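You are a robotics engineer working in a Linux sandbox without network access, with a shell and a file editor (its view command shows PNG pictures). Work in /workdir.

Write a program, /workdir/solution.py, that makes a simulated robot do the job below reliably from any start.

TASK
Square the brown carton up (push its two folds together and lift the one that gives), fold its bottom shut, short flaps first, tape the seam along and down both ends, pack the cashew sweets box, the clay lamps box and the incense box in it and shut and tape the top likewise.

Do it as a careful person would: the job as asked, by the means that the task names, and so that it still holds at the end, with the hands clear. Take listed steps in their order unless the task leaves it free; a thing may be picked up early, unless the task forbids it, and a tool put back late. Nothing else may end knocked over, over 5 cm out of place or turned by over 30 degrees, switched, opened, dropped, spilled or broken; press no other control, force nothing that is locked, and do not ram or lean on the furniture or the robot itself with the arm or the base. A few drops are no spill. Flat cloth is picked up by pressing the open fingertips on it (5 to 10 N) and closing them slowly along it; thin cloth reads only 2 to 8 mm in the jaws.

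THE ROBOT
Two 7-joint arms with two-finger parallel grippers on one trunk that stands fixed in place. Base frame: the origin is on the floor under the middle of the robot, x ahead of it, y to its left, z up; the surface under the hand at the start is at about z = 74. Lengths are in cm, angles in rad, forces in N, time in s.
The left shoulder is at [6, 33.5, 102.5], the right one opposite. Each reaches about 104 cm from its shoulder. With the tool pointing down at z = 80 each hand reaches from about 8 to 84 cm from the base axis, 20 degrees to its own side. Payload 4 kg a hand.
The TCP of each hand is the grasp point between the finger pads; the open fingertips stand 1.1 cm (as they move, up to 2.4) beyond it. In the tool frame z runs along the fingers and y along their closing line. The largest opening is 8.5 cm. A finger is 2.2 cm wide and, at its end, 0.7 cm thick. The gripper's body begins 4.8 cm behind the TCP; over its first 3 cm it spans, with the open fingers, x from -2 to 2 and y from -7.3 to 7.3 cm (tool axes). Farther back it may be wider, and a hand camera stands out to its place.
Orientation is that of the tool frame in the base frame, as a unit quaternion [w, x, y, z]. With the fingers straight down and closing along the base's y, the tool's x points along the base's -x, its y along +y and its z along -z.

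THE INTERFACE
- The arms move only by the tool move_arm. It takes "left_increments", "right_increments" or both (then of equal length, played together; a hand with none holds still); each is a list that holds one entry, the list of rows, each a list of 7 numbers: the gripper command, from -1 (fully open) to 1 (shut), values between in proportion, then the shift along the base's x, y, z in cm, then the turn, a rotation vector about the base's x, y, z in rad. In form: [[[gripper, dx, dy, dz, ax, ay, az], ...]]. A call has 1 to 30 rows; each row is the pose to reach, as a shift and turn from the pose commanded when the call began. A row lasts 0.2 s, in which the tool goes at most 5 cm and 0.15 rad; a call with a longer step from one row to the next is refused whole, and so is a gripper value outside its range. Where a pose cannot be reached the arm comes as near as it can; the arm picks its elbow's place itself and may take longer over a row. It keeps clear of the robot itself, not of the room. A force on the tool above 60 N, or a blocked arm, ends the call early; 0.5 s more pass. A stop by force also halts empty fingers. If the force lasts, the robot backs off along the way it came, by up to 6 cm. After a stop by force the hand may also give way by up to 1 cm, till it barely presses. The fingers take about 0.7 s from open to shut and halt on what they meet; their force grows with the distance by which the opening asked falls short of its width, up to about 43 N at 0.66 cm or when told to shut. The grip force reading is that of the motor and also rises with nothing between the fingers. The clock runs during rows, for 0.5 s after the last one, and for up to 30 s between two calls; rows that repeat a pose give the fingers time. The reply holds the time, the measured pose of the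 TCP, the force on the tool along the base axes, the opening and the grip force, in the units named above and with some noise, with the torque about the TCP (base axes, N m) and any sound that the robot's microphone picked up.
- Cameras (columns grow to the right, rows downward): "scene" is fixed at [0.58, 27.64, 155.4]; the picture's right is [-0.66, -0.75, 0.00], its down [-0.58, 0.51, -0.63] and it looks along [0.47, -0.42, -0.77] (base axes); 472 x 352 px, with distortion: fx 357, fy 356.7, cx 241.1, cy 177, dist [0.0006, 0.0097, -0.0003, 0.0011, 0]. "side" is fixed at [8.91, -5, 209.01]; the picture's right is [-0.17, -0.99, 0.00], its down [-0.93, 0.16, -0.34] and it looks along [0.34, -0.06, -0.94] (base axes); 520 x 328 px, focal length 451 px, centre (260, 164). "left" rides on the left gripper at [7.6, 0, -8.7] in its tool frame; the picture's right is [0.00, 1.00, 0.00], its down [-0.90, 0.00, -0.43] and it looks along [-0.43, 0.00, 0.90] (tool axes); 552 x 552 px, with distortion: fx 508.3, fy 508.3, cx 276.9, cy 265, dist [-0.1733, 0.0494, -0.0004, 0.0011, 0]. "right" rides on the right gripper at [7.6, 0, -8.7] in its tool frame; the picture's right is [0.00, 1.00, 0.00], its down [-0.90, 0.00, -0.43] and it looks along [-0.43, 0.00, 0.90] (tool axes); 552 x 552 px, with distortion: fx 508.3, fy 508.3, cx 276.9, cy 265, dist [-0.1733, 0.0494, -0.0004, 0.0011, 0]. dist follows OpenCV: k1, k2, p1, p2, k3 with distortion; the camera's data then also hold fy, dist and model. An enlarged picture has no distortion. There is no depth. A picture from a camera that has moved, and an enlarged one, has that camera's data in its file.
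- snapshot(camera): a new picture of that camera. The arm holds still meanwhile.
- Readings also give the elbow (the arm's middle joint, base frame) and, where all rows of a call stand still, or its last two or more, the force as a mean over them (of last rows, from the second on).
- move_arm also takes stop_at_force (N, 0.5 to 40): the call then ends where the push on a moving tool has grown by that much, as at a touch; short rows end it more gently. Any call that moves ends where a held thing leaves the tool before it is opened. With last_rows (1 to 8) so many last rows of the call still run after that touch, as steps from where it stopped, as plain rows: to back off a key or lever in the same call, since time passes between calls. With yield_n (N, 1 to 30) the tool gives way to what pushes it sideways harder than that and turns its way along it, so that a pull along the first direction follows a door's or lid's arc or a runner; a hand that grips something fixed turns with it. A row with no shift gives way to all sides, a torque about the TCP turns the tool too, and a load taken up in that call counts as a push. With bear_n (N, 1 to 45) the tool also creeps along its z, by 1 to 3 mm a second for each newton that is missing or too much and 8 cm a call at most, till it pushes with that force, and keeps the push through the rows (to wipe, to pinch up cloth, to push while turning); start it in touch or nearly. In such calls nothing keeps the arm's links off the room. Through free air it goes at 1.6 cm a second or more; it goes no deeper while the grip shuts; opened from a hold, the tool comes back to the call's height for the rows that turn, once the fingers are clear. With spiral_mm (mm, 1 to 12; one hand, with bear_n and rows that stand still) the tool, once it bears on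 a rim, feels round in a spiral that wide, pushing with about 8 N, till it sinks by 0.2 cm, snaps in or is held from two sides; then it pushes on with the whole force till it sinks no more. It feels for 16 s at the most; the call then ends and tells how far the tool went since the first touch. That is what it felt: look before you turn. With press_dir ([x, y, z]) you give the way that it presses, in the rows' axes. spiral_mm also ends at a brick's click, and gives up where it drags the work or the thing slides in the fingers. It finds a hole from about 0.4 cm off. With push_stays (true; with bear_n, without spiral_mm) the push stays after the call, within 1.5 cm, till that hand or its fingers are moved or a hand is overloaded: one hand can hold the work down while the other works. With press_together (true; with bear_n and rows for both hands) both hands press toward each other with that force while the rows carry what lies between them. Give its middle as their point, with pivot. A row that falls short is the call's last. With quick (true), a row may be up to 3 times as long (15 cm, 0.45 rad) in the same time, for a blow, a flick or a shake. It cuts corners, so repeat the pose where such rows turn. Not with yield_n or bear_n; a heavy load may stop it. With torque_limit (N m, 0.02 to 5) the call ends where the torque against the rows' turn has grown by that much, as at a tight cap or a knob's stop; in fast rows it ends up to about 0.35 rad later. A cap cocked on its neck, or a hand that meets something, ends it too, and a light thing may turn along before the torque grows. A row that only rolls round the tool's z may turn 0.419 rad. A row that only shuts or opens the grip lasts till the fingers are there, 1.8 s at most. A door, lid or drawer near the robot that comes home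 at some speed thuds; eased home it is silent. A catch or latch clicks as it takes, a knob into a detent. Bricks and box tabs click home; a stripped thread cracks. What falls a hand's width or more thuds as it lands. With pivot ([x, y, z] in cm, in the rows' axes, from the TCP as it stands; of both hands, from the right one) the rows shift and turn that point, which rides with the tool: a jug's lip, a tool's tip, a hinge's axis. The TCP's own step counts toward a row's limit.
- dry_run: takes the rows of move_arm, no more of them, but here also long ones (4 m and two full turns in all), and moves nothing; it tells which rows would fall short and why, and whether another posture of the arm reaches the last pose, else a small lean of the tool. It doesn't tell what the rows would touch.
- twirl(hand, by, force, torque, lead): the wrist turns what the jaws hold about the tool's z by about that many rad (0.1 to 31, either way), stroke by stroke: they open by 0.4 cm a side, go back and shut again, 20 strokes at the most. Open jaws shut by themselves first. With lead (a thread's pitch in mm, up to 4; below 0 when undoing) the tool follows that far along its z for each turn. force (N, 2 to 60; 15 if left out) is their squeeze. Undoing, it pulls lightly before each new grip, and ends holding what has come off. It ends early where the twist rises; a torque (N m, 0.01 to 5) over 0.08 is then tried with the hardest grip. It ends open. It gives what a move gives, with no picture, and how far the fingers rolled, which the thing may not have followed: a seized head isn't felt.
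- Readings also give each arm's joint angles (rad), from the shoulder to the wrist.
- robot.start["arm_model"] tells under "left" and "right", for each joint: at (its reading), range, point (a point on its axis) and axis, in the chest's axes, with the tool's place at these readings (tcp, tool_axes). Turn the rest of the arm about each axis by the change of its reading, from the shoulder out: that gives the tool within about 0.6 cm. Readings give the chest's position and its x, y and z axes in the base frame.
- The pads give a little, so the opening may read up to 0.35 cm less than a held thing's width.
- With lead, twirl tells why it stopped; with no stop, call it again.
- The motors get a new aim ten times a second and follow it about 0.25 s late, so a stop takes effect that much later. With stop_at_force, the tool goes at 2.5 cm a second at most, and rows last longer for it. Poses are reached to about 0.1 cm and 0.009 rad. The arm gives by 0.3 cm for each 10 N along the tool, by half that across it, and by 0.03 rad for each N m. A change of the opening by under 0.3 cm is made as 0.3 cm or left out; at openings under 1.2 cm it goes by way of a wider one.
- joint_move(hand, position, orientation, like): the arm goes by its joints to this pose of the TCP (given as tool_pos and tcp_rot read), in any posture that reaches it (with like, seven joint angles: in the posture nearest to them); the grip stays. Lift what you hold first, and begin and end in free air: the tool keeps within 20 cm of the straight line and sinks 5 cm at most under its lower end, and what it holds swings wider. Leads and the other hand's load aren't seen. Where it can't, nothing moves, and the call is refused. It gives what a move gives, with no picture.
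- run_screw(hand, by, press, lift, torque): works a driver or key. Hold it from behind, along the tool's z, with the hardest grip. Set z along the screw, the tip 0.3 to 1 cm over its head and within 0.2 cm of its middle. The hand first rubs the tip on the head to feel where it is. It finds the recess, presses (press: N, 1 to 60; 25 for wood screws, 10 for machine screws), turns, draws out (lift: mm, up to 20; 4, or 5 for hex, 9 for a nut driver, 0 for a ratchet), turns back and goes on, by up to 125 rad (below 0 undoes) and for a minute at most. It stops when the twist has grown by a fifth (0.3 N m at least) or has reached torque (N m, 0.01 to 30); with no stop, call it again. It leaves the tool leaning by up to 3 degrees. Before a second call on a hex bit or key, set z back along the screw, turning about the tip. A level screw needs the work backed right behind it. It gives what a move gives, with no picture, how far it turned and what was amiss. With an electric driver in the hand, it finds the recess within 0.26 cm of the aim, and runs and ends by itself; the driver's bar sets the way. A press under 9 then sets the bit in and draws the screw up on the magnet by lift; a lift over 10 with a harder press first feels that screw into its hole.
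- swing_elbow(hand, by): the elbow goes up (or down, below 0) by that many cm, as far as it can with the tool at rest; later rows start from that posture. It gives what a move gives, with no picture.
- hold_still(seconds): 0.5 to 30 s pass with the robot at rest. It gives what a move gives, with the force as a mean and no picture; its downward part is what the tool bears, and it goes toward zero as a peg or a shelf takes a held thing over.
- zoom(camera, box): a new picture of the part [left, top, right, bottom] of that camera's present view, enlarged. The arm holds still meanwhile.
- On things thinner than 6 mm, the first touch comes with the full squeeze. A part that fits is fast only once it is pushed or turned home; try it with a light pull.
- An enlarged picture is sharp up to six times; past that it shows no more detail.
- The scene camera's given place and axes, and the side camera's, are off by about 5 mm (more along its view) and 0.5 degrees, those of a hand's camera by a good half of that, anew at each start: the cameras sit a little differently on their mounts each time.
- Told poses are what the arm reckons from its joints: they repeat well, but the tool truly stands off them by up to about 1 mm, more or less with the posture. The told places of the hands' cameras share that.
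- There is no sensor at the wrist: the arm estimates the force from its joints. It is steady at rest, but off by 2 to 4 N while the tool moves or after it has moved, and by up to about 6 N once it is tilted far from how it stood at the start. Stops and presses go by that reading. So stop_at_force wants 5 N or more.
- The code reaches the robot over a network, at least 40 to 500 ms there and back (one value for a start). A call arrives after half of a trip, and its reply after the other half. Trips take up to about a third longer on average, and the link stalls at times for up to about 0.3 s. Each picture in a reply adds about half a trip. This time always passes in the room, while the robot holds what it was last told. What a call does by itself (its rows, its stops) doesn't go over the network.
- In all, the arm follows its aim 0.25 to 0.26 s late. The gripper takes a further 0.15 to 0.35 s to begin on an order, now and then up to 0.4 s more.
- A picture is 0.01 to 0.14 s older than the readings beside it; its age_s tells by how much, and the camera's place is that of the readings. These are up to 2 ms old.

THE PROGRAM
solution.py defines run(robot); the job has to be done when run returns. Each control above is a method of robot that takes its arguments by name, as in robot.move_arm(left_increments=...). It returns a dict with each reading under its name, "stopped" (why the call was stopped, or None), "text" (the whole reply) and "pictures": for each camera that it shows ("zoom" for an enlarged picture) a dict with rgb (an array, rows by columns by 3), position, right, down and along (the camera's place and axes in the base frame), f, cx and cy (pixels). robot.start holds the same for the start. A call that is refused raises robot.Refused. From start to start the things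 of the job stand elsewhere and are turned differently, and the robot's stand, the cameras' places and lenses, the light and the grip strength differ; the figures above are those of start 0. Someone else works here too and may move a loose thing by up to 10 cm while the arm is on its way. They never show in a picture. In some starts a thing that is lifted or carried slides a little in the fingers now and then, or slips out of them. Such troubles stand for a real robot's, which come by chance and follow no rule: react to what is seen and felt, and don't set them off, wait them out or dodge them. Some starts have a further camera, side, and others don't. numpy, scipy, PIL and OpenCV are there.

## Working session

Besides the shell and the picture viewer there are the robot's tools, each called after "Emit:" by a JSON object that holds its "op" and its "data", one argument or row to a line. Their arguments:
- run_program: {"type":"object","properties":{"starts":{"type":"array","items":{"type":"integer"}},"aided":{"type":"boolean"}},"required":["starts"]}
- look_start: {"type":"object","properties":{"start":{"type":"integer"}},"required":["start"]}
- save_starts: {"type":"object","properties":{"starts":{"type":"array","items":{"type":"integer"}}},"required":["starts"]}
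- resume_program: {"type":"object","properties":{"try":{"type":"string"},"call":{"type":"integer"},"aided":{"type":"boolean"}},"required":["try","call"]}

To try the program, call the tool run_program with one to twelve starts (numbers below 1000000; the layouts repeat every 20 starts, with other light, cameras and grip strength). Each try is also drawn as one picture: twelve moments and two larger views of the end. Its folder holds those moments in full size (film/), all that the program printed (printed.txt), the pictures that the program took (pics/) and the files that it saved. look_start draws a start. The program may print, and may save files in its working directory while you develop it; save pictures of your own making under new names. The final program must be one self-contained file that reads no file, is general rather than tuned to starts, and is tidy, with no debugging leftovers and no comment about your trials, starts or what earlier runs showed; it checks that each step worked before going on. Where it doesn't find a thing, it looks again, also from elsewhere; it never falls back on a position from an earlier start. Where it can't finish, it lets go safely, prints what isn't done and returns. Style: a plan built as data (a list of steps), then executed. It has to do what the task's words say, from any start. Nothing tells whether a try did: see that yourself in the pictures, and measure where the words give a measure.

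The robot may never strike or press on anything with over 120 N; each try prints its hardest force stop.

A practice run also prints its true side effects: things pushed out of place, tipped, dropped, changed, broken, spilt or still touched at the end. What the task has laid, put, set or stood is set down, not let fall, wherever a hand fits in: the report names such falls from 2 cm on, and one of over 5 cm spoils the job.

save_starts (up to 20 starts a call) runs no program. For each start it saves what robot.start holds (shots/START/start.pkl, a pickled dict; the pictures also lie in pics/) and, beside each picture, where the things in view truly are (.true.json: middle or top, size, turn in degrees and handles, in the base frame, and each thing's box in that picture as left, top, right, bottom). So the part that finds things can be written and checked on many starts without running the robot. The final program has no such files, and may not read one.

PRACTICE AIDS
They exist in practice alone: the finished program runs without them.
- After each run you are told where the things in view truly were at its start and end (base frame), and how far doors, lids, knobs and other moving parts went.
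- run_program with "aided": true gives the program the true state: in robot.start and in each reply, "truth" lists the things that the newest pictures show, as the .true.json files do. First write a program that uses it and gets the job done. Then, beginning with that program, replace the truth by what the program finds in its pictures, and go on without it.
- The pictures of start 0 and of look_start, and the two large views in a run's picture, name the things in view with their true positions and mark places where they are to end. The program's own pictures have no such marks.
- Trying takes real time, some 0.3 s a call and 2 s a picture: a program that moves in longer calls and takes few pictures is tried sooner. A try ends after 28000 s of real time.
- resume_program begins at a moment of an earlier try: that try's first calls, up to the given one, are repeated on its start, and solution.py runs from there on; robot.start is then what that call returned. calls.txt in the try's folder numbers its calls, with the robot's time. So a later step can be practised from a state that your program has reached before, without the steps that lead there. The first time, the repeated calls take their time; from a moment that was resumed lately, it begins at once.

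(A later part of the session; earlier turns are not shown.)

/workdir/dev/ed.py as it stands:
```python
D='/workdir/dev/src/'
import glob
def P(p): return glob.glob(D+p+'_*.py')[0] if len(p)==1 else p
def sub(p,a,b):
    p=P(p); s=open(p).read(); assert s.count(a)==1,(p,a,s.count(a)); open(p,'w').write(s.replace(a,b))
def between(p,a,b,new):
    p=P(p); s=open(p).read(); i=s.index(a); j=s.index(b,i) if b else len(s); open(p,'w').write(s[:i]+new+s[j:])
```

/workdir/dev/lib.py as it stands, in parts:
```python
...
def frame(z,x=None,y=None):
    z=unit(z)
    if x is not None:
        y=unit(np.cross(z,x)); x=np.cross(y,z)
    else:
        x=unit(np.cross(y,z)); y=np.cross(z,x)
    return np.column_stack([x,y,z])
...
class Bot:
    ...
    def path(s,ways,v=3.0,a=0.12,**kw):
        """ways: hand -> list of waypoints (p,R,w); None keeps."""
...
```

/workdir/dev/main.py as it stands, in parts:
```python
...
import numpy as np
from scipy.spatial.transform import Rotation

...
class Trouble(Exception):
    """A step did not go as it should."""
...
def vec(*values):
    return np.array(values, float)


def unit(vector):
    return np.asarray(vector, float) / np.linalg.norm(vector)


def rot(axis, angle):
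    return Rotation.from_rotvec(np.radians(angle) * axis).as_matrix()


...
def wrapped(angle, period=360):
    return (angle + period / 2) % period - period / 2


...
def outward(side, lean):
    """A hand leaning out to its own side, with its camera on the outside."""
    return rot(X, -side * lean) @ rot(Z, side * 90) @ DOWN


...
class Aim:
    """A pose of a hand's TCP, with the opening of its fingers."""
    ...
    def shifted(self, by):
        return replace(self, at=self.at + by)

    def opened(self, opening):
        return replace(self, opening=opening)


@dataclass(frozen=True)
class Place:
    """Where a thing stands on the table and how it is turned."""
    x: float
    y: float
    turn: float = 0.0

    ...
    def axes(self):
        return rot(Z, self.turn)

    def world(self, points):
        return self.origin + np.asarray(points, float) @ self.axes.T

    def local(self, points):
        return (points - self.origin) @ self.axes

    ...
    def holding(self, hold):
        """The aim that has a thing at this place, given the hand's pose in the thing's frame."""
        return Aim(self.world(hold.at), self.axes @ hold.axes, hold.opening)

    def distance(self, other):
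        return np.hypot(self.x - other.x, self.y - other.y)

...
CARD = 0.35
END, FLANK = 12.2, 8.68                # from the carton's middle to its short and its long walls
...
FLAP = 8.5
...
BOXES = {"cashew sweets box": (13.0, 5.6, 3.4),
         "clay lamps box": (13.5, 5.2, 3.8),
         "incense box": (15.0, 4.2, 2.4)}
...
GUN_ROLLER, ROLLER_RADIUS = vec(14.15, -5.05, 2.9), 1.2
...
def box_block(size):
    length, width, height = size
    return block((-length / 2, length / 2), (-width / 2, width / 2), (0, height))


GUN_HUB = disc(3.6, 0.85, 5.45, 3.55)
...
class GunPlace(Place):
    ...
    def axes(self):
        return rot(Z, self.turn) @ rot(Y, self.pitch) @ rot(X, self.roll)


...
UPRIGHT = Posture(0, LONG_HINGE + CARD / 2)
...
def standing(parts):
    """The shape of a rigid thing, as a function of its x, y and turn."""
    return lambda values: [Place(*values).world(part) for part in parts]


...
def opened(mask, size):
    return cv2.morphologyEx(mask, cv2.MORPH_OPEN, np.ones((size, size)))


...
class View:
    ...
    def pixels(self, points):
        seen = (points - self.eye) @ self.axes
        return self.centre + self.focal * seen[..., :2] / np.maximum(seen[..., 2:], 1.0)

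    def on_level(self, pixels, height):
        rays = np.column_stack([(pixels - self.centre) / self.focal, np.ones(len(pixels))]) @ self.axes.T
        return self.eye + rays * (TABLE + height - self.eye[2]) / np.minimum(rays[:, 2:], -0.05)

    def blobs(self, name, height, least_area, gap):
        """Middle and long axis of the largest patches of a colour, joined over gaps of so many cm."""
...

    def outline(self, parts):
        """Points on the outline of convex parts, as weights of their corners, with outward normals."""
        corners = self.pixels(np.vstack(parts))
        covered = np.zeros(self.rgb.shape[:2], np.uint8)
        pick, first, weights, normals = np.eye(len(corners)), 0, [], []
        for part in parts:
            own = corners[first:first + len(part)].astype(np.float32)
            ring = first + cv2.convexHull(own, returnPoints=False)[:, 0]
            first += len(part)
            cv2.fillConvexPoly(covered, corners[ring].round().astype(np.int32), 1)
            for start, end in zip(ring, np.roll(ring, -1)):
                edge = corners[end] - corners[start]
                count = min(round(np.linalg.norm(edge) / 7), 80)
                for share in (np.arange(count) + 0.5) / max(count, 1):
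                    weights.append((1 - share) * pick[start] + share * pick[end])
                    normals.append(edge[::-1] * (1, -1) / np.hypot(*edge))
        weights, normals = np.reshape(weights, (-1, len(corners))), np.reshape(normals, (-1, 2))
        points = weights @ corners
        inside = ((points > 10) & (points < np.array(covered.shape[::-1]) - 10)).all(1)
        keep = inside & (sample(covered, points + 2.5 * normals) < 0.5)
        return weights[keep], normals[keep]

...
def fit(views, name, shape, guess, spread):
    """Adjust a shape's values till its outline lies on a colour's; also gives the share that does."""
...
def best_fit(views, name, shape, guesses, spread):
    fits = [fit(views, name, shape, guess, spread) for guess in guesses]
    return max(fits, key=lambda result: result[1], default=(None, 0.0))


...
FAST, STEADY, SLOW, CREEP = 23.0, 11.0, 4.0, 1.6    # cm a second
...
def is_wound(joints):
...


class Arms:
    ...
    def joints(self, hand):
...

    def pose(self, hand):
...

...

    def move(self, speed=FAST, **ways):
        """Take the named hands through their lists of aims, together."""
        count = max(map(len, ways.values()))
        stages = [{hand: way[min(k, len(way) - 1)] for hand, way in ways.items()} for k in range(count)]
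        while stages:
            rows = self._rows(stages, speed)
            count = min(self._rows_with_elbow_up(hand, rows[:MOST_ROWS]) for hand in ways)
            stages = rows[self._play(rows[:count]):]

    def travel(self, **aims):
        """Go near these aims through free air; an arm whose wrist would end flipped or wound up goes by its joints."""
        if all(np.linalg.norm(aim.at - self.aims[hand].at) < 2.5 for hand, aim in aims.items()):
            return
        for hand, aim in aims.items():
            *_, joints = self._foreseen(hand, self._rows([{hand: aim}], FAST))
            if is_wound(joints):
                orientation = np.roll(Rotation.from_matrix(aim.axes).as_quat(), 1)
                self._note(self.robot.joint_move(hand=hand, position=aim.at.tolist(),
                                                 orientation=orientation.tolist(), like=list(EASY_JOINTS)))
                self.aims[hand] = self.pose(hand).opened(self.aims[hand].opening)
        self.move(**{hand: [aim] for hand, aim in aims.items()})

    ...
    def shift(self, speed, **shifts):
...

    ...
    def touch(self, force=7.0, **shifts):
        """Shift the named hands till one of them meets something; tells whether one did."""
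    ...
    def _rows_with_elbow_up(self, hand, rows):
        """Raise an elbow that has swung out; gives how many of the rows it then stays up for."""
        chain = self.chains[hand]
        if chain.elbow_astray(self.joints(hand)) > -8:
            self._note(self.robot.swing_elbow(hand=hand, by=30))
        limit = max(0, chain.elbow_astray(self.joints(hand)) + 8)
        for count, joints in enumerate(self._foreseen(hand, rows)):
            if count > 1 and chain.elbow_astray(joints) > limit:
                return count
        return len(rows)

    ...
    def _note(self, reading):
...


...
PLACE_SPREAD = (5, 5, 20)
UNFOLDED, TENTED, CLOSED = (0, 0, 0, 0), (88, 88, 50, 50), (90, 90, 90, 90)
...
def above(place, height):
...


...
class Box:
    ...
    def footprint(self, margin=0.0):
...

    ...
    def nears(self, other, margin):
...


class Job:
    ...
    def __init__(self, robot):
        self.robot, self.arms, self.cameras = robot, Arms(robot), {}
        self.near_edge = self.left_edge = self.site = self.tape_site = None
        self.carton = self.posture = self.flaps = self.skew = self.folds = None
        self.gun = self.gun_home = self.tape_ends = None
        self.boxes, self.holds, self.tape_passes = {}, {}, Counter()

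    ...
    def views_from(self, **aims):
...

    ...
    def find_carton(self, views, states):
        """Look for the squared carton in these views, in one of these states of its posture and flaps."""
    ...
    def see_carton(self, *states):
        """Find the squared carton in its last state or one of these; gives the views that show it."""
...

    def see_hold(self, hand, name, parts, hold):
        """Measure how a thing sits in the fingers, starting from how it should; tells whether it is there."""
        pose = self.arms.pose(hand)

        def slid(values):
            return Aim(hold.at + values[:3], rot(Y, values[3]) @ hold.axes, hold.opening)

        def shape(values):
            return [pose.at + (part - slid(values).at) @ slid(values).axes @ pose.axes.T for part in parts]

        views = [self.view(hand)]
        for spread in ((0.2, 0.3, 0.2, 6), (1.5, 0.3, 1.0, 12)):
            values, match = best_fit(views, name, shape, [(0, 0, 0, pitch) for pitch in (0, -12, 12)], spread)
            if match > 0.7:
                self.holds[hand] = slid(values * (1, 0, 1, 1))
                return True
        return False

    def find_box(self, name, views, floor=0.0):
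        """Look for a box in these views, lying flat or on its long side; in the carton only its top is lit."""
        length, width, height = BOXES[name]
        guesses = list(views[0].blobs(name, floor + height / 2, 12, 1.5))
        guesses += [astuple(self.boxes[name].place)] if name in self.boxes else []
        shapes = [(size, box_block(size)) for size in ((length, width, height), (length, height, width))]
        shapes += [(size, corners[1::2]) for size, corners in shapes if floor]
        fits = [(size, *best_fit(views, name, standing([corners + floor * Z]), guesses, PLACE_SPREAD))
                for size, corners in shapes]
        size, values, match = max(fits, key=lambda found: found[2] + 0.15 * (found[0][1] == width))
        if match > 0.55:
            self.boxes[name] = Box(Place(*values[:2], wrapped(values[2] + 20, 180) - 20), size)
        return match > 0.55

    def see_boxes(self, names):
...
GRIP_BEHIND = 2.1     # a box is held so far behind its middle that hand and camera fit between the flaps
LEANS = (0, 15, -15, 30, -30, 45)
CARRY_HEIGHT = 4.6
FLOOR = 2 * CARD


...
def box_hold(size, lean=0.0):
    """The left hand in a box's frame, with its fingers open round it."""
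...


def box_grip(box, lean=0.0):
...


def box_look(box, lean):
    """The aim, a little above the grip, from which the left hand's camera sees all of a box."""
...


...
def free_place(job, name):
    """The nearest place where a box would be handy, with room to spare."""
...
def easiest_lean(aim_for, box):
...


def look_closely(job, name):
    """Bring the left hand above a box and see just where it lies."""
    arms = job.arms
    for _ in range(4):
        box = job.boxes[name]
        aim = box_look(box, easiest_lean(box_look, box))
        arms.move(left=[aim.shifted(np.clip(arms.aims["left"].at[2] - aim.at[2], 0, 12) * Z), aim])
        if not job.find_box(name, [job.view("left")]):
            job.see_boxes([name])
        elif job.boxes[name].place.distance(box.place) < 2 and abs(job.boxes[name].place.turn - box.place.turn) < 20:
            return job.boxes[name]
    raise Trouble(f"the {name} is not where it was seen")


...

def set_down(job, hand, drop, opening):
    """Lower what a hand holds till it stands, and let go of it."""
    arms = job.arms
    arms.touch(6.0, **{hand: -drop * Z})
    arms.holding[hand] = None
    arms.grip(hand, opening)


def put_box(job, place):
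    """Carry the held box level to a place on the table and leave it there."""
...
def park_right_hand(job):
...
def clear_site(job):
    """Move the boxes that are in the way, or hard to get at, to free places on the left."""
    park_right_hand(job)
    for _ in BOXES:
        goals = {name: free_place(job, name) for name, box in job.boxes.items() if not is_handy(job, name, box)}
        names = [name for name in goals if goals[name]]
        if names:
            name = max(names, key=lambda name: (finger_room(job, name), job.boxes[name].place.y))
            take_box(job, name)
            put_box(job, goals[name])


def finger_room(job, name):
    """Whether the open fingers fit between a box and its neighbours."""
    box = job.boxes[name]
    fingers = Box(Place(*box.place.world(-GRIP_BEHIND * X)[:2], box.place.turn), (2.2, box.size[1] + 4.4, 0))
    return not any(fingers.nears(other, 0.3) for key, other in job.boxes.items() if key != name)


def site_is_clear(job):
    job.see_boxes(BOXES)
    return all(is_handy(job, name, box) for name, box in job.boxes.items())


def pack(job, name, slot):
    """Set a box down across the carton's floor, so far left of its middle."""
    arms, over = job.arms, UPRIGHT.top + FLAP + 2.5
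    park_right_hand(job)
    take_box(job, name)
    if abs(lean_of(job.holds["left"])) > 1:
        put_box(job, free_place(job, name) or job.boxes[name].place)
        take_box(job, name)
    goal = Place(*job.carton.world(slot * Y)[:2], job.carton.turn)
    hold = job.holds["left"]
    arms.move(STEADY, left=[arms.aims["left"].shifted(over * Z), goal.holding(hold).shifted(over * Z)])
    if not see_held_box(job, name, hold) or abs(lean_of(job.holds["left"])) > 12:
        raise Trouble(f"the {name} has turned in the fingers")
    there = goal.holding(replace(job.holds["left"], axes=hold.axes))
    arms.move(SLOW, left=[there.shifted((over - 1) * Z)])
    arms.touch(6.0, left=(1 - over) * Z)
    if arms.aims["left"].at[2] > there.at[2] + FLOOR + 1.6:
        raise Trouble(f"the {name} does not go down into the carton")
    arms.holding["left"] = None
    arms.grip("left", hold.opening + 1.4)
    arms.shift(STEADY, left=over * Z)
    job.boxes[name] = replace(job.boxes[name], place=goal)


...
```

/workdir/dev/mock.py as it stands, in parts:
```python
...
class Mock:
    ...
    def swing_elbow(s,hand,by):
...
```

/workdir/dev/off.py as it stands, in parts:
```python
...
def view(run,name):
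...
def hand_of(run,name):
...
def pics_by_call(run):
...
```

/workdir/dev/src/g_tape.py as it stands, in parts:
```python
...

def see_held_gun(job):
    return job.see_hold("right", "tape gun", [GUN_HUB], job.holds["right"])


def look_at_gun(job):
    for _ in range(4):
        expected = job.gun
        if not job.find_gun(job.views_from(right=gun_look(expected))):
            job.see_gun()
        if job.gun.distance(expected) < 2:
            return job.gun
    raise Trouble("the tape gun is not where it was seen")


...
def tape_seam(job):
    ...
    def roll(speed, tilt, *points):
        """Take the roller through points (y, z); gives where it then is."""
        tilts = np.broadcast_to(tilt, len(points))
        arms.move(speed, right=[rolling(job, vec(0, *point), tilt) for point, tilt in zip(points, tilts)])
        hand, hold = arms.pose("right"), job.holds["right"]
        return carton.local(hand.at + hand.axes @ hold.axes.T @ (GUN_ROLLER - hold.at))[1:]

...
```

```bash
cd /workdir/dev; cat wrap.py; cat > /tmp/j.py <<'E'
exec(open('/workdir/dev/off.py').read())
import time
from scipy.optimize import least_squares
def features(v):
    grey = np.uint8(np.clip(128 + 70 * np.log(v.rgb.mean(2) + 0.05), 0, 255))
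    spots, looks = cv2.SIFT_create(contrastThreshold=0.02).detectAndCompute(grey, None)
    return np.array([spot.pt for spot in spots]), looks
for run in ('051_start23','051_start24','051_start31','051_start32','051_start37','051_start39'):
    by=pics_by_call(run); L=open(f'/workdir/runs/{run}/log.txt').read().split('\n'); ref=None; print(run); cnt=0
    for k,l in enumerate(L):
        m=re.match(r'(\d+) pic left',l); f=m and re.match(r' +fit (.* box) \(([^)]*)\) ([\d.]+)',L[k+1])
        if f and f[2].count(',')==3:
            n=f[1]; v=view(run,by[int(m[1])]); pose=hand_of(run,by[int(m[1])]); size=BOXES[n]
            hold=box_hold(size,np.degrees(np.arcsin(pose.axes[2,0])))
            if pose.at[2]<85:
                px,lk=features(v); pts=hold.at+(v.on_level(px,size[2])-pose.at)@pose.axes@hold.axes.T
                on=(abs(pts[:,:2])<np.array(size[:2])/2-.3).all(1); ref=pts[on],lk[on],f[3]
            else:
                t=time.time(); px,lk=features(v)
                pairs=np.array([(q.queryIdx,q.trainIdx) for q in cv2.BFMatcher(crossCheck=True).match(ref[1],lk)])
                def miss(x): return (v.pixels(pose.at+(ref[0][pairs[:,0]]-hold.at-x[:3])@(rot(Z,x[4])@rot(Y,x[3])@hold.axes)@pose.axes.T)-px[pairs[:,1]])
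                x=np.zeros(5)
                for s in (30,8,2): x=least_squares(lambda x:miss(x).ravel(),x,loss='cauchy',f_scale=s).x
                ok=(np.linalg.norm(miss(x),axis=1)<4).sum()
                held=[q for q in L[k-4:k] if 'HELD' in q]
                cnt+=1
                if cnt<5: print(' ',m[1],n[:3],ref[2],len(ref[0]),len(pairs),ok,x,held[-1:] ,round(time.time()-t,2))
E
python3 /tmp/j.py
```

```text
# ================================================================ development wrapper
import pickle, glob, traceback, sys
np.set_printoptions(precision=2, suppress=True, linewidth=250)
_log = None
def LOG(*a):
    global _log
    _log = _log or open('log.txt', 'w')
    print(*a, file=_log, flush=True)

def _ab(n): return ''.join(w[0] for w in n.replace('brown carton ', '').split())
def _v(a): return '(' + ','.join(f'{x:.1f}' for x in a) + ')'
def _i(a): return '(' + ','.join(f'{x:.0f}' for x in a) + ')'

class Proxy:
    def __init__(s, robot, n):
        s.robot, s.n, s.start, s.Refused, s.truth, s.seen = robot, n, robot.start, robot.Refused, {}, []
        s.job = None; s.rel = {}; s.note(robot.start); s.clock = 0; s.film = False
    def note(s, r):
        s.seen = [t['name'] for t in r.get('truth', [])]
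        for t in r.get('truth', []):
            n = t['name']; old = s.truth.get(n); s.truth[n] = t
            if s.job and (n in BOXES or 'gun' in n) and 'left_tool_pos' in r:
                h = [h for h in SIDES if s.job.arms.holding[h] and s.job.arms.holding[h] in n]
                if h:
                    R = Rotation.from_quat(np.roll(r[h[0] + '_tcp_rot'], -1)).as_matrix()
                    rel = (np.array(t['centre']) - r[h[0] + '_tool_pos']) @ R
                    if n not in s.rel or np.linalg.norm(rel - s.rel[n]) > 0.35: LOG('   HELD', _ab(n), _v(rel), t.get('tilt')); s.rel[n] = rel
                else:
                    if n not in s.rel and old and np.linalg.norm(np.subtract(t['centre'], old['centre'])) > 0.5: LOG('   MOVED', _ab(n), _v(old['centre']), _v(t['centre']), t['yaw'], t.get('tilt'))
                    s.rel.pop(n, None)
    def state(s):
        T = s.truth
        out = ' '.join(f"{_ab(n)}={T[n]['now']:g}" for n in sorted(s.seen) if 'now' in T[n] and abs(T[n]['now']) > 1 and 'back wall' not in n and 'right wall' not in n)
        if 'brown carton' in s.seen:
            c = T['brown carton']; out += f" C{_v(c['centre'])}{c['yaw']:g},{c['tilt']:g}"
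        return out
    def __getattr__(s, name):
        def call(**kw):
            f = sys._getframe(1); who = []
            while f:
                if f.f_code.co_name not in ('_play', 'move', 'move_both', 'shift', 'grip', 'call', 'touch', '<listcomp>', '<lambda>'):
                    who.append(f'{f.f_code.co_name}:{f.f_lineno}')
                f = f.f_back
            who = who[0].replace('_rows_with_elbow_up', 'elbow')
            try:
                r = getattr(s.robot, name)(**kw)
            except s.Refused as e:
                LOG('   REFUSED', name, who, e); raise
            s.n += 1; s.note(r)
            if 'left_tool_pos' in r:
                s.clock = r['clock']
                hs = [h for h in SIDES if h + '_increments' in kw or kw.get('hand') == h or np.linalg.norm(r[h + '_contact_force']) > 6]
                line = ' '.join(f"{h[0].upper()}{_v(r[h+'_tool_pos'])}F{_i(r[h+'_contact_force'])}w{r[h+'_width']:.1f}" for h in hs)
                warn = f" e{_i(r[kw['hand']+'_elbow'])}" if name == 'swing_elbow' else ''
                for h in SIDES:
                    q = r[h + '_joint angles']
                    if abs(q[5]) > 1.97 or abs(q[6]) > 2.9 or q[3] < 0.35 or q[3] > 2.45 or abs(r[h+'_elbow'][1]) > 52: warn += f" ?{h[0]}q{_v(q)}e{_i(r[h+'_elbow'])}"
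                std = ('stops so far', 'hardest press', 'clock', 'left_', 'right_', 'chest', 'left joints allow', 'right joints allow')
                ex = [l.replace('the force on the tool changed by as much as was asked', 'TOUCH').split('; the commanded')[0] for l in r['text'].split('\n') if l and not l.startswith(std) and not (name == 'swing_elbow' and 'out of reach' in l)]
                LOG(f"{s.n} {r['clock']:.0f}s {who} {line} | {s.state()}{warn}", *(['!', *ex] if ex else []))
                if s.film and name == 'move_arm': s.shot()
            elif who.split(':')[0] != 'shot':
                LOG(f"{s.n} pic {kw.get('camera')}")
            return r
        return call
    def shot(s):
        s.snapshot(camera='scene')

def _watch(name, report):
    plain = getattr(Job, name)
    def watched(job, *a, **k):
        r = plain(job, *a, **k)
        try: LOG('   seen', name, report(job, job.robot.truth, r, *a))
        except KeyError: pass
        return r
    setattr(Job, name, watched)

def _p(p): return f'({p.x:.1f},{p.y:.1f},{p.turn:.1f})'
def _err(p, t, per=360): return '' if t is None else f" err({p.x-t['centre'][0]:.2f},{p.y-t['centre'][1]:.2f},{wrapped(p.turn-t['yaw'],per):.1f})"
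def _flat(T):
    c = T.get('brown carton')
    return c and {'centre': Place(*c['centre'][:2], c['yaw']).world([8.5, 0, 0]), 'yaw': c['yaw'] + 90}
_watch('see_flat_carton', lambda j, T, r: _p(j.carton) + _err(j.carton, _flat(T)))
_watch('see_hold', lambda j, T, r, h, *a: f'{r} {_v(j.holds[h].at)} {lean_of(j.holds[h]):.1f}')
_watch('find_carton', lambda j, T, r, *a: f'{r} {_p(j.carton)} skew {j.skew:.1f} folds {_i(j.folds)}')
_watch('find_box', lambda j, T, r, n, *a: f'{n} {r} ' + (_p(j.boxes[n].place) + str(j.boxes[n].size) + _err(j.boxes[n].place, T.get(n), 180) if r else ''))
_watch('find_gun', lambda j, T, r, *a: f'{r} ' + (_p(j.gun) + f'{j.gun.roll},{j.gun.pitch}' + _err(j.gun, T.get('red tape gun')) if r else ''))
_best_fit = best_fit
_fits = []
def best_fit(views, name, shape, guesses, spread):
    values, match = _best_fit(views, name, shape, guesses, spread)
    LOG('      fit', name, None if values is None else _v(values), f'{match:.2f}')
    if values is not None and (name in ('carton', 'tape gun') or len(values) == 4) or match < 0.55:
        ims = []
        for v in views:
            im = (v.rgb * 120).clip(0, 255).astype(np.uint8).copy()
            im[cv2.morphologyEx(v.masks[name], cv2.MORPH_GRADIENT, np.ones((2, 2))) > 0] = (255, 0, 255)
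            if values is not None:
                parts = shape(values)
                for p in v.outline(parts)[0] @ v.pixels(np.vstack(parts)): cv2.circle(im, tuple(p.round().astype(int)), 1, (0, 255, 0), -1)
            ims.append(im)
        cv2.imwrite(f'fit_{_fits[0].n:03d}_{_ab(name)}{100*match:.0f}.jpg', np.hstack(ims)[..., ::-1])
    return values, match

_ffg = fit_fallen_gun
def fit_fallen_gun(*a):
    r = _ffg(*a); LOG('      fit fallen', a[1:], r[0], f'{r[1]:.2f}'); return r
_tc = tape_contrast
def tape_contrast(*a):
    r = _tc(*a); LOG('   seen tape', r); return r
_moves = []
_plain_play = Arms._play
def _play(self, rows, **o):
    q0 = {h: self.joints(h) for h in rows[0]}
    n = _plain_play(self, rows, **o)
    for h in rows[0]:
        d = self.pose(h).at - self.aims[h].at
        if not o and np.linalg.norm(d) > 0.45 + np.linalg.norm(self.force(h)) / 12: LOG('   OFF', h, _v(d))
    if not o:
        _moves.extend((h, q0[h], [(r[h].at, r[h].axes) for r in rows], self.joints(h)) for h in q0)
        pickle.dump(_moves, open('moves.pkl', 'wb'))
    return n
Arms._play = _play

def run(robot):
    first, state, n = 0, None, 0
    if RESUME:
        first, state, n = pickle.load(open(glob.glob(f'/workdir/runs/{RESUME[0]}*/state_{RESUME[1]:03d}.pkl')[0], 'rb'))
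    robot = Proxy(robot, n); _fits.append(robot)
    if 'arm_model' not in robot.start:
        first0 = pickle.load(open('/workdir/shots/0/start.pkl', 'rb'))
        robot.start = {**robot.hold_still(seconds=0.5), 'arm_model': first0['arm_model']}
    job = robot.job = Job(robot)
    kinds = {c.__name__: c for c in (Aim, Place, Posture, Box, GunPlace)}
    def pack_(o):
        if type(o) in kinds.values(): return ('@', type(o).__name__, {k: pack_(v) for k, v in o.__dict__.items()})
        return {k: pack_(v) for k, v in o.items()} if isinstance(o, dict) else o
    def unpack_(o):
        if isinstance(o, tuple) and len(o) == 3 and isinstance(o[0], str) and o[0] == '@': return kinds[o[1]](**unpack_(o[2]))
        return {k: unpack_(v) for k, v in o.items()} if isinstance(o, dict) else o
    if state:
        job.__dict__.update(unpack_(state[0])); job.arms.__dict__.update(unpack_(state[1]))
    if HOOK: HOOK(job)
    number, setbacks = first - 1, Counter()
    while True:
        number += 1
        if number > min(LAST, len(PLAN) - 1): break
        step = PLAN[number]
        LOG(f'== {number} {step.name}')
        robot.film = number in FILM
        try:
            ok = carry_out(job, step)
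        except Exception:
            print(traceback.format_exc()[-900:]); ok = False
        if not ok and step.back and setbacks[number] < MOST_SETBACKS and not TRIES:
            print(f'SETBACK at step {number}'); setbacks[number] += 1; number -= step.back + 1; continue
        if not ok:
            robot.shot()
            print(f'FAILED step {number} {step.name} at call {robot.n}, {robot.clock} s'); return
        pickle.dump((number + 1, (pack_({k: v for k, v in job.__dict__.items() if k not in ('robot', 'arms', 'tape_passes')}),
                                  pack_({k: v for k, v in job.arms.__dict__.items() if k not in ('robot', 'reading', 'chains')})), robot.n),
                    open(f'state_{robot.n:03d}.pkl', 'wb'))
        LOG(f'   done {number} at call {robot.n}')
    print(f'done to step {min(LAST, len(PLAN) - 1)}, call {robot.n}, {robot.clock} s')

RESUME, LAST, FILM, HOOK, TRIES = None, 99, (), None, None
051_start23
  213 cas 0.88 289 192 168 [ 0.02  0.02  0.02 -0.46 -0.12] ['   HELD csb (1.9,-0.0,0.9) 0'] 0.06
  238 cla 1.00 254 181 158 [ 0.02 -0.06  0.04 -1.06 -0.17] ['   HELD clb (2.1,0.0,1.2) 0'] 0.07
  253 inc 1.00 242 151 123 [ 0.06 -0.08  0.14 -0.82 -0.19] ['   HELD ib (2.1,0.0,1.7) 0'] 0.06
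051_start24
  201 cas 0.86 274 196 177 [ 0.03  0.02  0.03 -0.19 -0.01] ['   HELD csb (2.1,-0.0,0.9) 0'] 0.06
  225 cla 1.00 257 181 154 [ 0.02  0.01  0.01 -0.91  0.02] ['   HELD clb (2.1,0.0,1.2) 0'] 0.06
  239 inc 1.00 243 182 156 [-0.01 -0.02  0.03 -0.47  0.12] ['   HELD ib (2.2,0.0,1.7) 0'] 0.06
  256 inc 1.00 239 177 158 [ 0.02  0.06  0.05 -0.37  0.01] ['   HELD ib (2.2,0.0,1.8) 0'] 0.06
051_start31
  217 cas 0.89 328 226 191 [-0.    0.08  0.02 -0.57 -0.27] ['   HELD csb (2.0,0.1,0.9) 0'] 0.07
  240 cla 1.00 291 207 164 [ 0.03 -0.02  0.01 -0.66 -0.04] ['   HELD clb (2.0,-0.0,1.2) 0'] 0.07
  254 inc 1.00 293 193 135 [-0.08  0.04  0.27 -4.5  -0.16] ['   HELD ib (2.1,0.0,2.0) 4'] 0.07
  271 inc 1.00 276 196 143 [ 0.02 -0.04  0.02 -0.39  0.08] ['   HELD ib (2.0,-0.0,1.6) 0'] 0.07
051_start32
  218 cas 0.74 257 161 132 [-0.12 -0.02  0.14 -5.11  1.06] ['   HELD csb (2.2,0.1,1.2) 5'] 0.06
  260 cas 0.76 204 111 97 [ 0.    0.08  0.01 -0.56 -0.04] ['   HELD csb (1.8,0.1,0.7) 0'] 0.06
  287 cas 0.94 199 127 107 [ 0.02  0.14  0.08 -0.59  0.07] ['   HELD csb (2.1,0.0,0.9) 0'] 0.06
051_start37
  215 cas 0.87 262 160 120 [-0.1  -0.02  0.21 -3.76 -0.26] ['   HELD csb (2.1,-0.0,1.1) 3'] 0.07
  240 cla 1.00 264 157 96 [ 0.   -0.02  0.24 -3.21  0.24] ['   HELD clb (2.0,-0.0,1.3) 2'] 0.07
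  255 inc 1.00 301 215 178 [ 0.01 -0.01  0.03 -0.57  0.11] ['   HELD ib (2.0,-0.0,1.6) 0'] 0.07
  276 inc 1.00 306 199 155 [-0.08  0.04  0.13 -2.88  0.15] ['   HELD ib (2.0,0.0,1.9) 2'] 0.07
051_start39
  200 cas 0.89 313 198 162 [ 0.01  0.08  0.07 -0.78  0.17] ['   HELD csb (2.2,-0.0,0.9) 0'] 0.07
  223 cla 1.00 292 213 185 [-0.01  0.07 -0.01 -1.03 -0.27] ['   HELD clb (2.3,0.0,1.1) 0'] 0.07
  238 inc 1.00 271 187 163 [-0.    0.08  0.05 -0.29  0.07] ['   HELD ib (2.4,0.0,1.6) 0'] 0.07
  259 inc 1.00 273 191 170 [ 0.01  0.01  0.03 -0.53 -0.06] ['   HELD ib (2.2,-0.1,1.7) 0'] 0.07
```

```bash
cd /workdir/dev; cat > /tmp/j2.py <<'E'
exec(open('/tmp/j.py').read().split('for run in')[0])
for run in ('051_start23','051_start24','051_start31','051_start32','051_start37','051_start39','043_start5','043_start12'):
    by=pics_by_call(run); L=open(f'/workdir/runs/{run}/log.txt').read().split('\n'); ref=None; out=[]; blob=[]
    for k,l in enumerate(L):
        m=re.match(r'(\d+) pic left',l)
        if not m: continue
        nxt=[]
        for q in L[k+1:k+14]:
            if not q.startswith(' '): break
            nxt.append(q)
        nxt='\n'.join(nxt)
        f=re.search(r'seen find_box (.* box) True \(([^)]*)\).*err\(([^)]*)\)',nxt)
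        if f and 'find_carton True' in nxt:
            v=view(run,by[int(m[1])]); n=f[1]; true=np.array(eval(f[2]))-eval(f[3])
            b=list(v.blobs(n,FLOOR+BOXES[n][2],10,1.5))
            if b: e=np.array(b[0])-true; blob.append(f'{n[:2]}({e[0]:.1f},{e[1]:.1f},{wrapped(e[2],180):.0f})')
        elif f and hand_of(run,by[int(m[1])]).at[2]<100:
            v=view(run,by[int(m[1])]); n=f[1]; size=BOXES[n]
            px,lk=features(v); pts=Place(*eval(f[2])).local(v.on_level(px,size[2]))
            on=(abs(pts[:,:2])<np.array(size[:2])/2-.3).all(1); ref=pts[on],lk[on]
        elif 'see_hold' in nxt:
            v=view(run,by[int(m[1])]); pose=hand_of(run,by[int(m[1])]); hold=box_hold(size,np.degrees(np.arcsin(pose.axes[2,0])))
            px,lk=features(v)
            pairs=np.array([(q.queryIdx,q.trainIdx) for q in cv2.BFMatcher(crossCheck=True).match(ref[1],lk)])
            def miss(x): return (v.pixels(pose.at+(ref[0][pairs[:,0]]-hold.at-x[:3])@(rot(Z,x[4])@rot(Y,x[3])@hold.axes)@pose.axes.T)-px[pairs[:,1]])
            x=np.zeros(5)
            for s in (30,8,2): x=least_squares(lambda x:miss(x).ravel(),x,loss='cauchy',f_scale=s).x
            ok=(np.linalg.norm(miss(x),axis=1)<4).sum()
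            out.append(f'{n[:2]}{ok}/{len(ref[0])}({x[0]:.1f},{x[2]:.1f},{x[3]:.0f})')
    print(run,*out[:11],'\n   blobs',*blob)
E
python3 /tmp/j2.py
```

```text
051_start23 ca1/30(5.6,-1.1,-192) cl51/162(0.1,0.0,0) in5/70(-2.1,7.2,-54) ca35/127(0.3,-0.0,0) ca33/127(0.3,0.0,0) cl54/156(0.1,-0.0,0) cl39/156(0.1,-0.0,-1) in50/149(0.1,0.1,-1) in38/149(0.1,0.1,-0) 
   blobs ca(0.2,0.0,-0) ca(0.4,0.1,1) cl(0.2,0.2,0) in(0.3,0.1,-1)
051_start24 ca50/184(-0.0,-0.1,-0) cl17/88(-0.2,0.2,6) ca43/169(-0.1,0.0,-0) ca44/169(-0.1,0.1,-0) cl46/175(0.1,-0.1,-0) cl47/175(0.1,-0.0,-1) in56/165(-0.1,-0.0,-0) in55/165(-0.1,-0.0,-1) in52/165(-0.1,0.1,-0) in44/165(-0.1,0.1,-0) in47/160(-0.1,-0.0,-0) 
   blobs ca(-0.0,-0.1,-0) ca(-0.0,-0.2,0) cl(-0.1,-0.0,-0) in(-4.3,-1.4,1) in(-4.4,-1.2,0) in(-4.4,-1.3,0) in(-4.7,-1.2,0) in(-5.0,-1.3,-0)
051_start31 in66/178(0.1,0.0,-0) ca66/200(0.1,-0.0,0) cl39/122(0.1,-0.1,-0) cl39/118(0.1,-0.1,-0) ca54/181(0.2,0.0,0) ca53/181(0.2,0.1,-0) cl74/185(0.1,0.0,-0) cl59/185(0.2,0.0,-1) in61/177(0.1,0.0,0) in29/177(0.3,1.3,-13) in57/182(0.3,0.2,-1) 
   blobs ca(0.2,-0.0,-0) ca(0.3,-0.3,0) cl(0.3,-0.2,0)
051_start32 cl42/146(0.3,0.3,-0) in81/198(0.1,0.2,-0) ca39/152(0.1,0.2,-0) ca36/129(0.0,0.3,-0) ca27/129(-0.1,0.4,-5) ca1/83(-4.7,11.5,-55) ca27/88(0.4,0.0,0) ca20/88(0.4,0.0,-0) ca26/97(0.1,0.2,-1) ca24/97(0.1,0.3,-2) 
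   blobs ca(-4.9,0.6,-43)
051_start37 in56/195(0.0,0.1,-0) cl32/163(-0.1,-0.1,1) ca37/180(-0.0,-0.0,0) ca30/170(0.1,-0.0,-0) ca39/170(-0.1,0.2,-3) cl47/162(0.2,-0.1,-0) cl35/162(0.1,0.1,-3) in65/191(0.1,-0.0,-0) in51/191(0.1,-0.0,-1) in66/172(0.1,0.0,-0) in52/172(-0.0,0.1,-4) 
   blobs ca(0.1,0.0,-0) ca(0.0,-0.0,-0) cl(0.1,0.0,1) in(-0.7,-5.3,-5) in(-0.8,-5.2,-3) in(-0.7,-4.6,-3) in(-0.7,-4.8,-2) in(-0.7,-4.5,-1)
051_start39 cl57/199(-0.1,0.1,-0) ca34/187(-0.1,0.0,0) in60/199(-0.0,0.1,-0) ca52/182(-0.1,0.1,-0) ca59/182(-0.1,0.1,-1) cl67/177(-0.1,0.0,-1) cl61/177(-0.1,0.1,-2) in68/177(-0.2,0.1,-0) in43/177(-0.2,0.1,-1) in78/188(-0.1,0.1,-0) in50/188(-0.1,0.2,-1) 
   blobs ca(-0.2,-0.1,-0) ca(-0.1,0.0,0) cl(-0.2,-0.1,0) in(-1.3,-5.7,-4) in(-1.2,-5.6,-6) in(-1.2,-5.5,-3) in(-1.2,-5.6,-3) in(-1.3,-5.7,-4)
043_start5 ca54/180(0.0,0.0,0) in61/177(-0.0,0.0,-0) cl61/181(0.0,0.0,-0) 
   blobs
043_start12 cl50/156(0.0,0.0,-0) in74/203(-0.0,0.0,-0) ca39/154(-0.0,-0.1,0) ca31/154(-0.0,-0.0,-0) cl46/157(0.1,0.1,-0) cl33/157(0.1,0.2,-1) cl48/154(0.1,0.1,-1) cl36/154(0.1,0.2,-2) cl57/161(-0.0,0.0,-0) cl40/161(-0.0,0.1,-1) cl53/151(0.1,0.1,-1) 
   blobs ca(-0.1,0.1,0) ca(0.0,0.2,0)
```

```bash
cd /workdir/dev; cat > /tmp/e.py <<'E'
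import sys; sys.path.insert(0,'/workdir/dev')
from ed import *
sub('a','from scipy.spatial','from scipy.optimize import least_squares\nfrom scipy.spatial')
sub('a','''        return replace(self, opening=opening)
''','''        return replace(self, opening=opening)

    def slid(self, x, y, z, pitch, turn=0.0):
        return Aim(self.at + (x, y, z), rot(Z, turn) @ rot(Y, pitch) @ self.axes, self.opening)

    def carried(self, points, hold):
        """Where points of a held thing are, given the hand's pose in the thing's frame."""
        return self.at + (points - hold.at) @ hold.axes @ self.axes.T
''')
sub('b','''    def outline(self, parts):''','''    def features(self):
        """The pixels at which the picture has a distinct pattern, and a description of each."""
        shade = np.uint8(np.clip(128 + 70 * np.log(self.rgb.mean(2) + 0.05), 0, 255))
        spots, looks = cv2.SIFT_create(contrastThreshold=0.02).detectAndCompute(shade, None)
        return np.reshape([spot.pt for spot in spots], (-1, 2)), looks if spots else np.zeros((0, 128), np.float32)

    def outline(self, parts):''')
sub('c','''        if all(np.linalg.norm(aim.at - self.aims[hand].at) < 2.5 for hand, aim in aims.items()):
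''','''        if all(np.linalg.norm(aim.at - self.aims[hand].at) < 2.5 and not is_wound(self.joints(hand))
               for hand, aim in aims.items()):
''')
sub('c','''    def move(self, speed=FAST''','''    def raise_elbow(self, hand):
        self._note(self.robot.swing_elbow(hand=hand, by=30))

    def move(self, speed=FAST''')
sub('c','''> -8:
            self._note(self.robot.swing_elbow(hand=hand, by=30))''','''> -8:
            self.raise_elbow(hand)''')
between('d','    def see_hold','        size, values, match = max(fits, key=lambda found','''    def find_box(self, name, views):
        """Look for a box on the table in these views, lying flat or on its long side."""
        length, width, height = BOXES[name]
        guesses = list(views[0].blobs(name, height / 2, 12, 1.5))
        guesses += [astuple(self.boxes[name].place)] if name in self.boxes else []
        fits = [(size, *best_fit(views, name, standing([box_block(size)]), guesses, PLACE_SPREAD))
                for size in ((length, width, height), (length, height, width))]
''')
sub('d','self.boxes, self.holds, self.tape_passes = {}, {}, Counter()','self.boxes, self.packed, self.holds, self.tape_passes = {}, {}, {}, Counter()')
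between('g','def see_held_gun','def look_at_gun','''def see_held_gun(job):
    """Measure by its hub how the gun sits in the fingers; tells whether it is there."""
    pose, hold, views = job.arms.pose("right"), job.holds["right"], [job.view("right")]
    for spread in ((0.2, 0.3, 0.2, 6), (1.5, 0.3, 1.0, 12)):
        slide, match = best_fit(views, "tape gun", lambda slide: [pose.carried(GUN_HUB, hold.slid(*slide))],
                                [(0, 0, 0, pitch) for pitch in (0, -12, 12)], spread)
        if match > 0.7:
            job.holds["right"] = hold.slid(*slide * (1, 0, 1, 1))
            return True
    return False


''')
sub('g','''        hand, hold = arms.pose("right"), job.holds["right"]
        return carton.local(hand.at + hand.axes @ hold.axes.T @ (GUN_ROLLER - hold.at))[1:]''','''        return carton.local(arms.pose("right").carried(GUN_ROLLER, job.holds["right"]))[1:]''')
sub('g','''    see_held_gun(job)
    home =''','''    arms.raise_elbow("right")
    see_held_gun(job)
    home =''')
between('e','def finger_room','def site_is_clear','')
between('e','def look_closely','def set_down','''def hand_room(job, name):
    """Whether the open fingers fit between a box and its neighbours, and the hand beside the upright carton."""
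    box = job.boxes[name]
    fingers, hand = (Box(Place(*box.place.world(ahead * X)[:2], box.place.turn), (length, width, 0))
                     for ahead, length, width in ((-GRIP_BEHIND, 2.2, box.size[1] + 4.4), (2.5, 19, 16)))
    if job.posture and hand.nears(Box(job.carton, (2 * FLANK, 2 * END, 0)), 1.0):
        return False
    return not any(fingers.nears(other, 0.3) for key, other in job.boxes.items() if key != name)


def drag_clear(job, name):
    """Draw a box to a free place under the fingertips, with the hand leaning away from the carton."""
    arms, start, goal = job.arms, replace(job.boxes[name].place, turn=0), free_place(job, name)
    if not goal:
        raise Trouble(f"there is no free place for the {name}")
    axes = rot(Z, np.interp(start.x - job.carton.x, [-12, -8, 8, 12], [45, 0, 0, -45])) @ outward(1, 28)
    arms.move(left=[start.aim(height * Z, axes) for height in (28, 9)])
    if arms.touch(6.0, left=-7.8 * Z):
        arms.shift(SLOW, left=-0.2 * Z)
        arms.shift(STEADY / 2, left=goal.origin - start.origin)
    arms.shift(FAST, left=20 * Z)


def look_closely(job, name):
    """Bring the left hand above a box and see just where it lies, with room to grip it."""
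    arms = job.arms
    for _ in range(5):
        box = job.boxes[name]
        if not hand_room(job, name):
            drag_clear(job, name)
            job.see_boxes(job.boxes)
            continue
        aim = box_look(box, easiest_lean(box_look, box))
        arms.move(left=[aim.shifted(np.clip(arms.aims["left"].at[2] - aim.at[2], 0, 12) * Z), aim])
        if not job.find_box(name, [job.view("left")]):
            job.see_boxes(job.boxes)
        elif job.boxes[name].place.distance(box.place) < 2 and abs(job.boxes[name].place.turn - box.place.turn) < 20:
            return job.boxes[name]
    raise Trouble(f"the {name} is not where it was seen")


def take_box(job, name):
    """Grip a box; gives the features of the print on its top, with their places in its frame."""
    arms = job.arms
    box = look_closely(job, name)
    lean = easiest_lean(box_grip, box)
    grip, hold = box_grip(box, lean), box_hold(box.size, lean).opened(box.size[1] - 0.5)
    arms.move(left=[grip.shifted(6 * Z), grip.shifted(3.5 * Z)])
    if arms.touch(left=-3.5 * Z) and arms.aims["left"].at[2] > grip.at[2] + 0.8:
        raise Trouble(f"the fingers met something above the {name}")
    view = job.view("left")
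    values, match = best_fit([view], name, standing([box_block(box.size)]), [astuple(box.place)], (0.5, 0.5, 3))
    if match < 0.4 or Place(*values).distance(box.place) > 1.0:
        raise Trouble(f"the {name} is not between the fingers")
    arms.grip("left", hold.opening)
    if arms.pose("left").opening < hold.opening + 0.08:
        arms.grip("left", grip.opening)
        raise Trouble(f"the fingers missed the {name}")
    arms.holding["left"], job.holds["left"] = name, hold
    pixels, looks = view.features()
    points = box.place.local(view.on_level(pixels, box.size[2]))
    on_top = (abs(points[:, :2]) < np.divide(box.size[:2], 2) - 0.3).all(1)
    return points[on_top], looks[on_top]


def see_held_box(job, points, looks):
    """Measure by the features of its print how a box has slid in the fingers; a blank face tells nothing."""
    pose, hold, view = job.arms.pose("left"), job.holds["left"], job.view("left")
    pixels, seen = view.features()
    if min(len(looks), len(seen)) < LEAST_FEATURES:
        return
    old, new = np.transpose([(pair.queryIdx, pair.trainIdx)
                             for pair in cv2.BFMatcher(crossCheck=True).match(looks, seen)])

    def misses(slide):
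        return (view.pixels(pose.carried(points[old], hold.slid(*slide))) - pixels[new]).ravel()

    slide = np.zeros(5)
    for slack in (30, 8, 2):
        slide = least_squares(misses, slide, loss="cauchy", f_scale=slack).x
    if (abs(misses(slide)).reshape(-1, 2) < 3).all(1).sum() > LEAST_FEATURES:
        job.holds["left"] = hold.slid(*slide * (1, 0, 1, 1, 0))


''')
sub('e','(finger_room(job, name),','(hand_room(job, name),')
sub('e','FLOOR = 2 * CARD\n','FLOOR, CEILING = 2 * CARD, UPRIGHT.top - 2.5 * CARD\nLEAST_FEATURES = 20\n')
between('e','def pack(',None,'''def berth(job, name, slot):
    """The place across the carton's floor nearest a slot, or else one on a packed box, and the most height there."""
    def across(y):
        return Place(*job.carton.world(np.clip(y, -LAST_SLOT, LAST_SLOT) * Y)[:2], job.carton.turn)

    length, width, height = job.boxes[name].size
    for y in sorted(np.linspace(-LAST_SLOT, LAST_SLOT, 47), key=lambda y: abs(y - slot)):
        if not any(Box(across(y), (length, width, 0)).nears(other, 1.6) for other in job.packed.values()):
            return across(y), FLOOR + 1.6
    return across(min((job.carton.local(box.place.origin)[1] for box in job.packed.values()), key=abs)), CEILING - height


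def pack(job, name, slot):
    """Set a box down in the carton, if there is room so far left of its middle."""
    arms, over = job.arms, UPRIGHT.top + FLAP + 2.5
    park_right_hand(job)
    marks = take_box(job, name)
    if abs(lean_of(job.holds["left"])) > 1:
        put_box(job, free_place(job, name) or job.boxes[name].place)
        marks = take_box(job, name)
    (goal, highest), hold = berth(job, name, slot), job.holds["left"]
    there, play = goal.holding(hold), FLANK - 0.6 - job.boxes[name].size[0] / 2
    arms.move(STEADY, left=[arms.aims["left"].shifted(over * Z), there.shifted(over * Z)])
    see_held_box(job, *marks)
    along, _, sag = job.holds["left"].at - hold.at
    if abs(along) > play or abs(lean_of(job.holds["left"])) > 12:
        raise Trouble(f"the {name} has slid in the fingers")
    arms.touch(6.0, left=-over * Z)
    if arms.aims["left"].at[2] > there.at[2] + sag + highest:
        raise Trouble(f"the {name} does not go down into the carton")
    arms.holding["left"] = None
    arms.grip("left", hold.opening + 1.4)
    arms.shift(STEADY, left=over * Z)


def lean_of(hold):
    return np.degrees(np.arcsin(hold.axes[0, 2]))


def is_packed(job, name):
    """Look into the carton and note what lies there; the other boxes are sought on the table if this one does not."""
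    views = job.views_from(left=above(job.carton, 50))
    if not job.find_carton(views, [(UPRIGHT, UNFOLDED)]):
        job.see_carton()
        views = job.views_from(left=above(job.carton, 50))
    known, job.packed = {**job.boxes, **job.packed}, {}
    for key, box in known.items():
        for blob in list(views[0].blobs(key, FLOOR + box.size[2], 10, 1.5))[:1]:
            if (abs(job.carton.local(Place(*blob).origin)[:2]) < (FLANK - 1, END - 1)).all():
                job.packed[key] = replace(box, place=Place(*blob))
                job.boxes.pop(key, None)
    if name not in job.packed:
        job.see_boxes(job.boxes)
    return name in job.packed


def stroke_aside(job, name):
    """Where along the carton a push begins and ends that makes room beside a box; None if there is no more to gain."""
    right, *_, left = sorted(job.carton.local(job.packed[name].footprint())[:, 1])
    if left < -0.6 and right > 1.6 - END:
        return left + 2.1, left - right + 1.6 - END
    return (right - 2.0, 1.2) if -6.3 < right < 1.0 else None


def slide_aside(job, name):
    """Push a packed box toward an end of the carton, where the open hand would not fit."""
    arms, stroke = job.arms, stroke_aside(job, name)
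    if stroke:
        start, end = (job.carton.aim(vec(0, y, FLOOR + 1.4), outward(1, 0), 4.0) for y in stroke)
        arms.move(left=[start.shifted(21 * Z)] * 3)
        arms.move(STEADY, left=[start.shifted(5 * Z)])
        if arms.touch(8.0, left=-5 * Z):
            raise Trouble(f"the fingers do not go down beside the {name}")
        arms.move(SLOW, left=[end, end.shifted(unit(start.at - end.at))])
        arms.shift(STEADY, left=21 * Z)


def is_aside(job, name):
    return is_packed(job, name) and not stroke_aside(job, name)


''')
sub('e','LEANS = (0,','LAST_SLOT = 4.6       # so far from the carton\'s middle the open hand still fits between the short flaps\nLEANS = (0,')
E
python3 /tmp/e.py; sed -n '1,200p' mock.py | grep -n "see_hold\|find_box\|is_packed\|seam_is\|def \|ns\[" | head -50
```

```text
6:def things(s):
17:    def __init__(s,n):
22:    def rec(s,k,v):
28:    def balls(s,h):
31:    def watch(s,hands):
46:    def reading(s,stopped=None):
51:    def hold_still(s,seconds): s.t+=seconds; return s.reading()
52:    def swing_elbow(s,hand,by):
60:    def joint_move(s,hand,position,orientation,like):
66:    def move_arm(s,stop_at_force=None,**kw):
77:def fake_force(self,hand):
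83:def simulate(n,last=99,only=None,site=None):
87:    def flat(j):
91:    def see(j,views,states):
95:    def sh(j,hand,name,parts,hold): j.holds[hand]=hold; return True
96:    Job.see_hold=sh
97:    def fb(j,name,views,floor=0):
101:    def fg(j,views): j.gun=GunPlace(*g[:2],10); return True
102:    Job.see_flat_carton,Job.find_carton,Job.find_box,Job.find_gun=flat,see,fb,fg
```

```bash
cd /workdir/dev; cat > /tmp/e.py <<'E'
import sys; sys.path.insert(0,'/workdir/dev')
from ed import *
sub('e','''    known, job.packed = {**job.boxes, **job.packed}, {}
    for key, box in known.items():
''','''    for key, box in {**job.boxes, **job.packed}.items():
''')
sub('e','''    axes = rot(Z, np.interp(start.x - job.carton.x, [-12, -8, 8, 12], [45, 0, 0, -45])) @ outward(1, 28)
''','''    ahead, left, _ = job.carton.local(start.origin)
    axes = rot(Z, -45 * np.sign(ahead) if job.posture and left < END + 1 else 0) @ outward(1, 28)
''')
sub('e','''    return across(min((job.carton.local(box.place.origin)[1] for box in job.packed.values()), key=abs)), CEILING - height
''','''    middles = [job.carton.local(other.place.origin)[1] for other in job.packed.values()]
    return across(min(middles, key=abs)), CEILING - height
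''')
sub('e','''"""Look into the carton and note what lies there; the other boxes are sought on the table if this one does not."""''','''"""Look into the carton and note what lies there; if this box does not, find it on the table."""''')
E
python3 /tmp/e.py; sed -n '77,140p' mock.py
```

```text
def fake_force(self,hand):
    who=sys._getframe(1); L=who.f_locals
    if who.f_code.co_name=='press_down': return L['force']*Z
    if who.f_code.co_name in('square_up','swing_up'): return -17*Y
    return np.zeros(3)
Arms.force=fake_force; Arms.squeeze=lambda s,l:10
def simulate(n,last=99,only=None,site=None):
    T=things(n); R=Mock(n); g=T['red tape gun']['centre']; R.wall=g[1]+123
    class V: eye=vec(52,16,0)
    Job.view=lambda j,h:V
    def flat(j):
        next(j.carton_views())
        if j.carton is None:
            c=T['brown carton inside']; j.carton=Place(*Place(*c['top'][:2],c['yaw']).world([8.5,4.5,0])[:2],c['yaw']+90)
    def see(j,views,states):
        new=[s for s in states if s!=(j.posture,j.flaps)]
        if new: j.posture,j.flaps=new[0]
        j.skew,j.folds=0,j.flaps; return True
    def sh(j,hand,name,parts,hold): j.holds[hand]=hold; return True
    Job.see_hold=sh
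    def fb(j,name,views,floor=0):
        if name not in j.boxes: j.boxes[name]=Box(Place(*T[name]['centre'][:2],wrapped(T[name]['yaw']+20,180)-20),BOXES[name])
        if floor: j.boxes[name]=Box(Place(*j.carton.world({'ca':-8.5,'cl':4.6,'in':-1.8}[name[:2]]*Y)[:2],j.carton.turn),BOXES[name])
        return True
    def fg(j,views): j.gun=GunPlace(*g[:2],10); return True
    Job.see_flat_carton,Job.find_carton,Job.find_box,Job.find_gun=flat,see,fb,fg
    G=globals(); G['first_edge']=lambda v,start,out,length: min(length,g[1]+105-start[1]) if out[1] else 21; G['see_gun_grip']=lambda j:None; G['tape_contrast']=lambda *a:np.ones(3)
    job=R.job=Job(R); notes=[]
    for k,step in enumerate(PLAN[:last+1]):
        if k and site: job.tape_site=site
        if only and k not in only:
            job.carton=job.carton if k<2 else job.site; job.posture,job.flaps=(BOTTOM_UP if k<12 else UPRIGHT),TENTED; continue
        for _ in range(step.tries):
            if k==1: before=dict(job.boxes)
            step.act(job); job.tape_laid=True
            if k==1: notes+=[f"{n[:2]}>{b.place.x:.0f},{b.place.y:.0f},{b.place.turn:.0f}" for n,b in job.boxes.items() if b.place.distance(before[n].place)>0]
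            if step.worked(job): break
        else: notes.append(f'FAIL{k}')
    return R.stat,f'{R.t:.0f}s sw{R.nsw} gun{R.gun:.1f} '+' '.join(notes)
if __name__=='__main__':
    from multiprocessing import Pool
    S=[int(a) for a in sys.argv[1:] if a.isdigit()] or range(20); out={}
    for n,(st,notes) in zip(S,Pool(2).map(simulate,S)):
        if '-v' in sys.argv or 'FAIL' in notes: print(n,notes)
        for k,v in st.items(): out.setdefault(k,[]).append((v,n))
    by={}
    for (w,k),l in out.items(): by.setdefault(w,[]).append(f'{k}{min(l)[0]:.2f}@{min(l)[1]}x{len(l)}')
    for w in sorted(by,key=lambda w:int(w.split(':')[1])): print(w,' '.join(by[w]))
```

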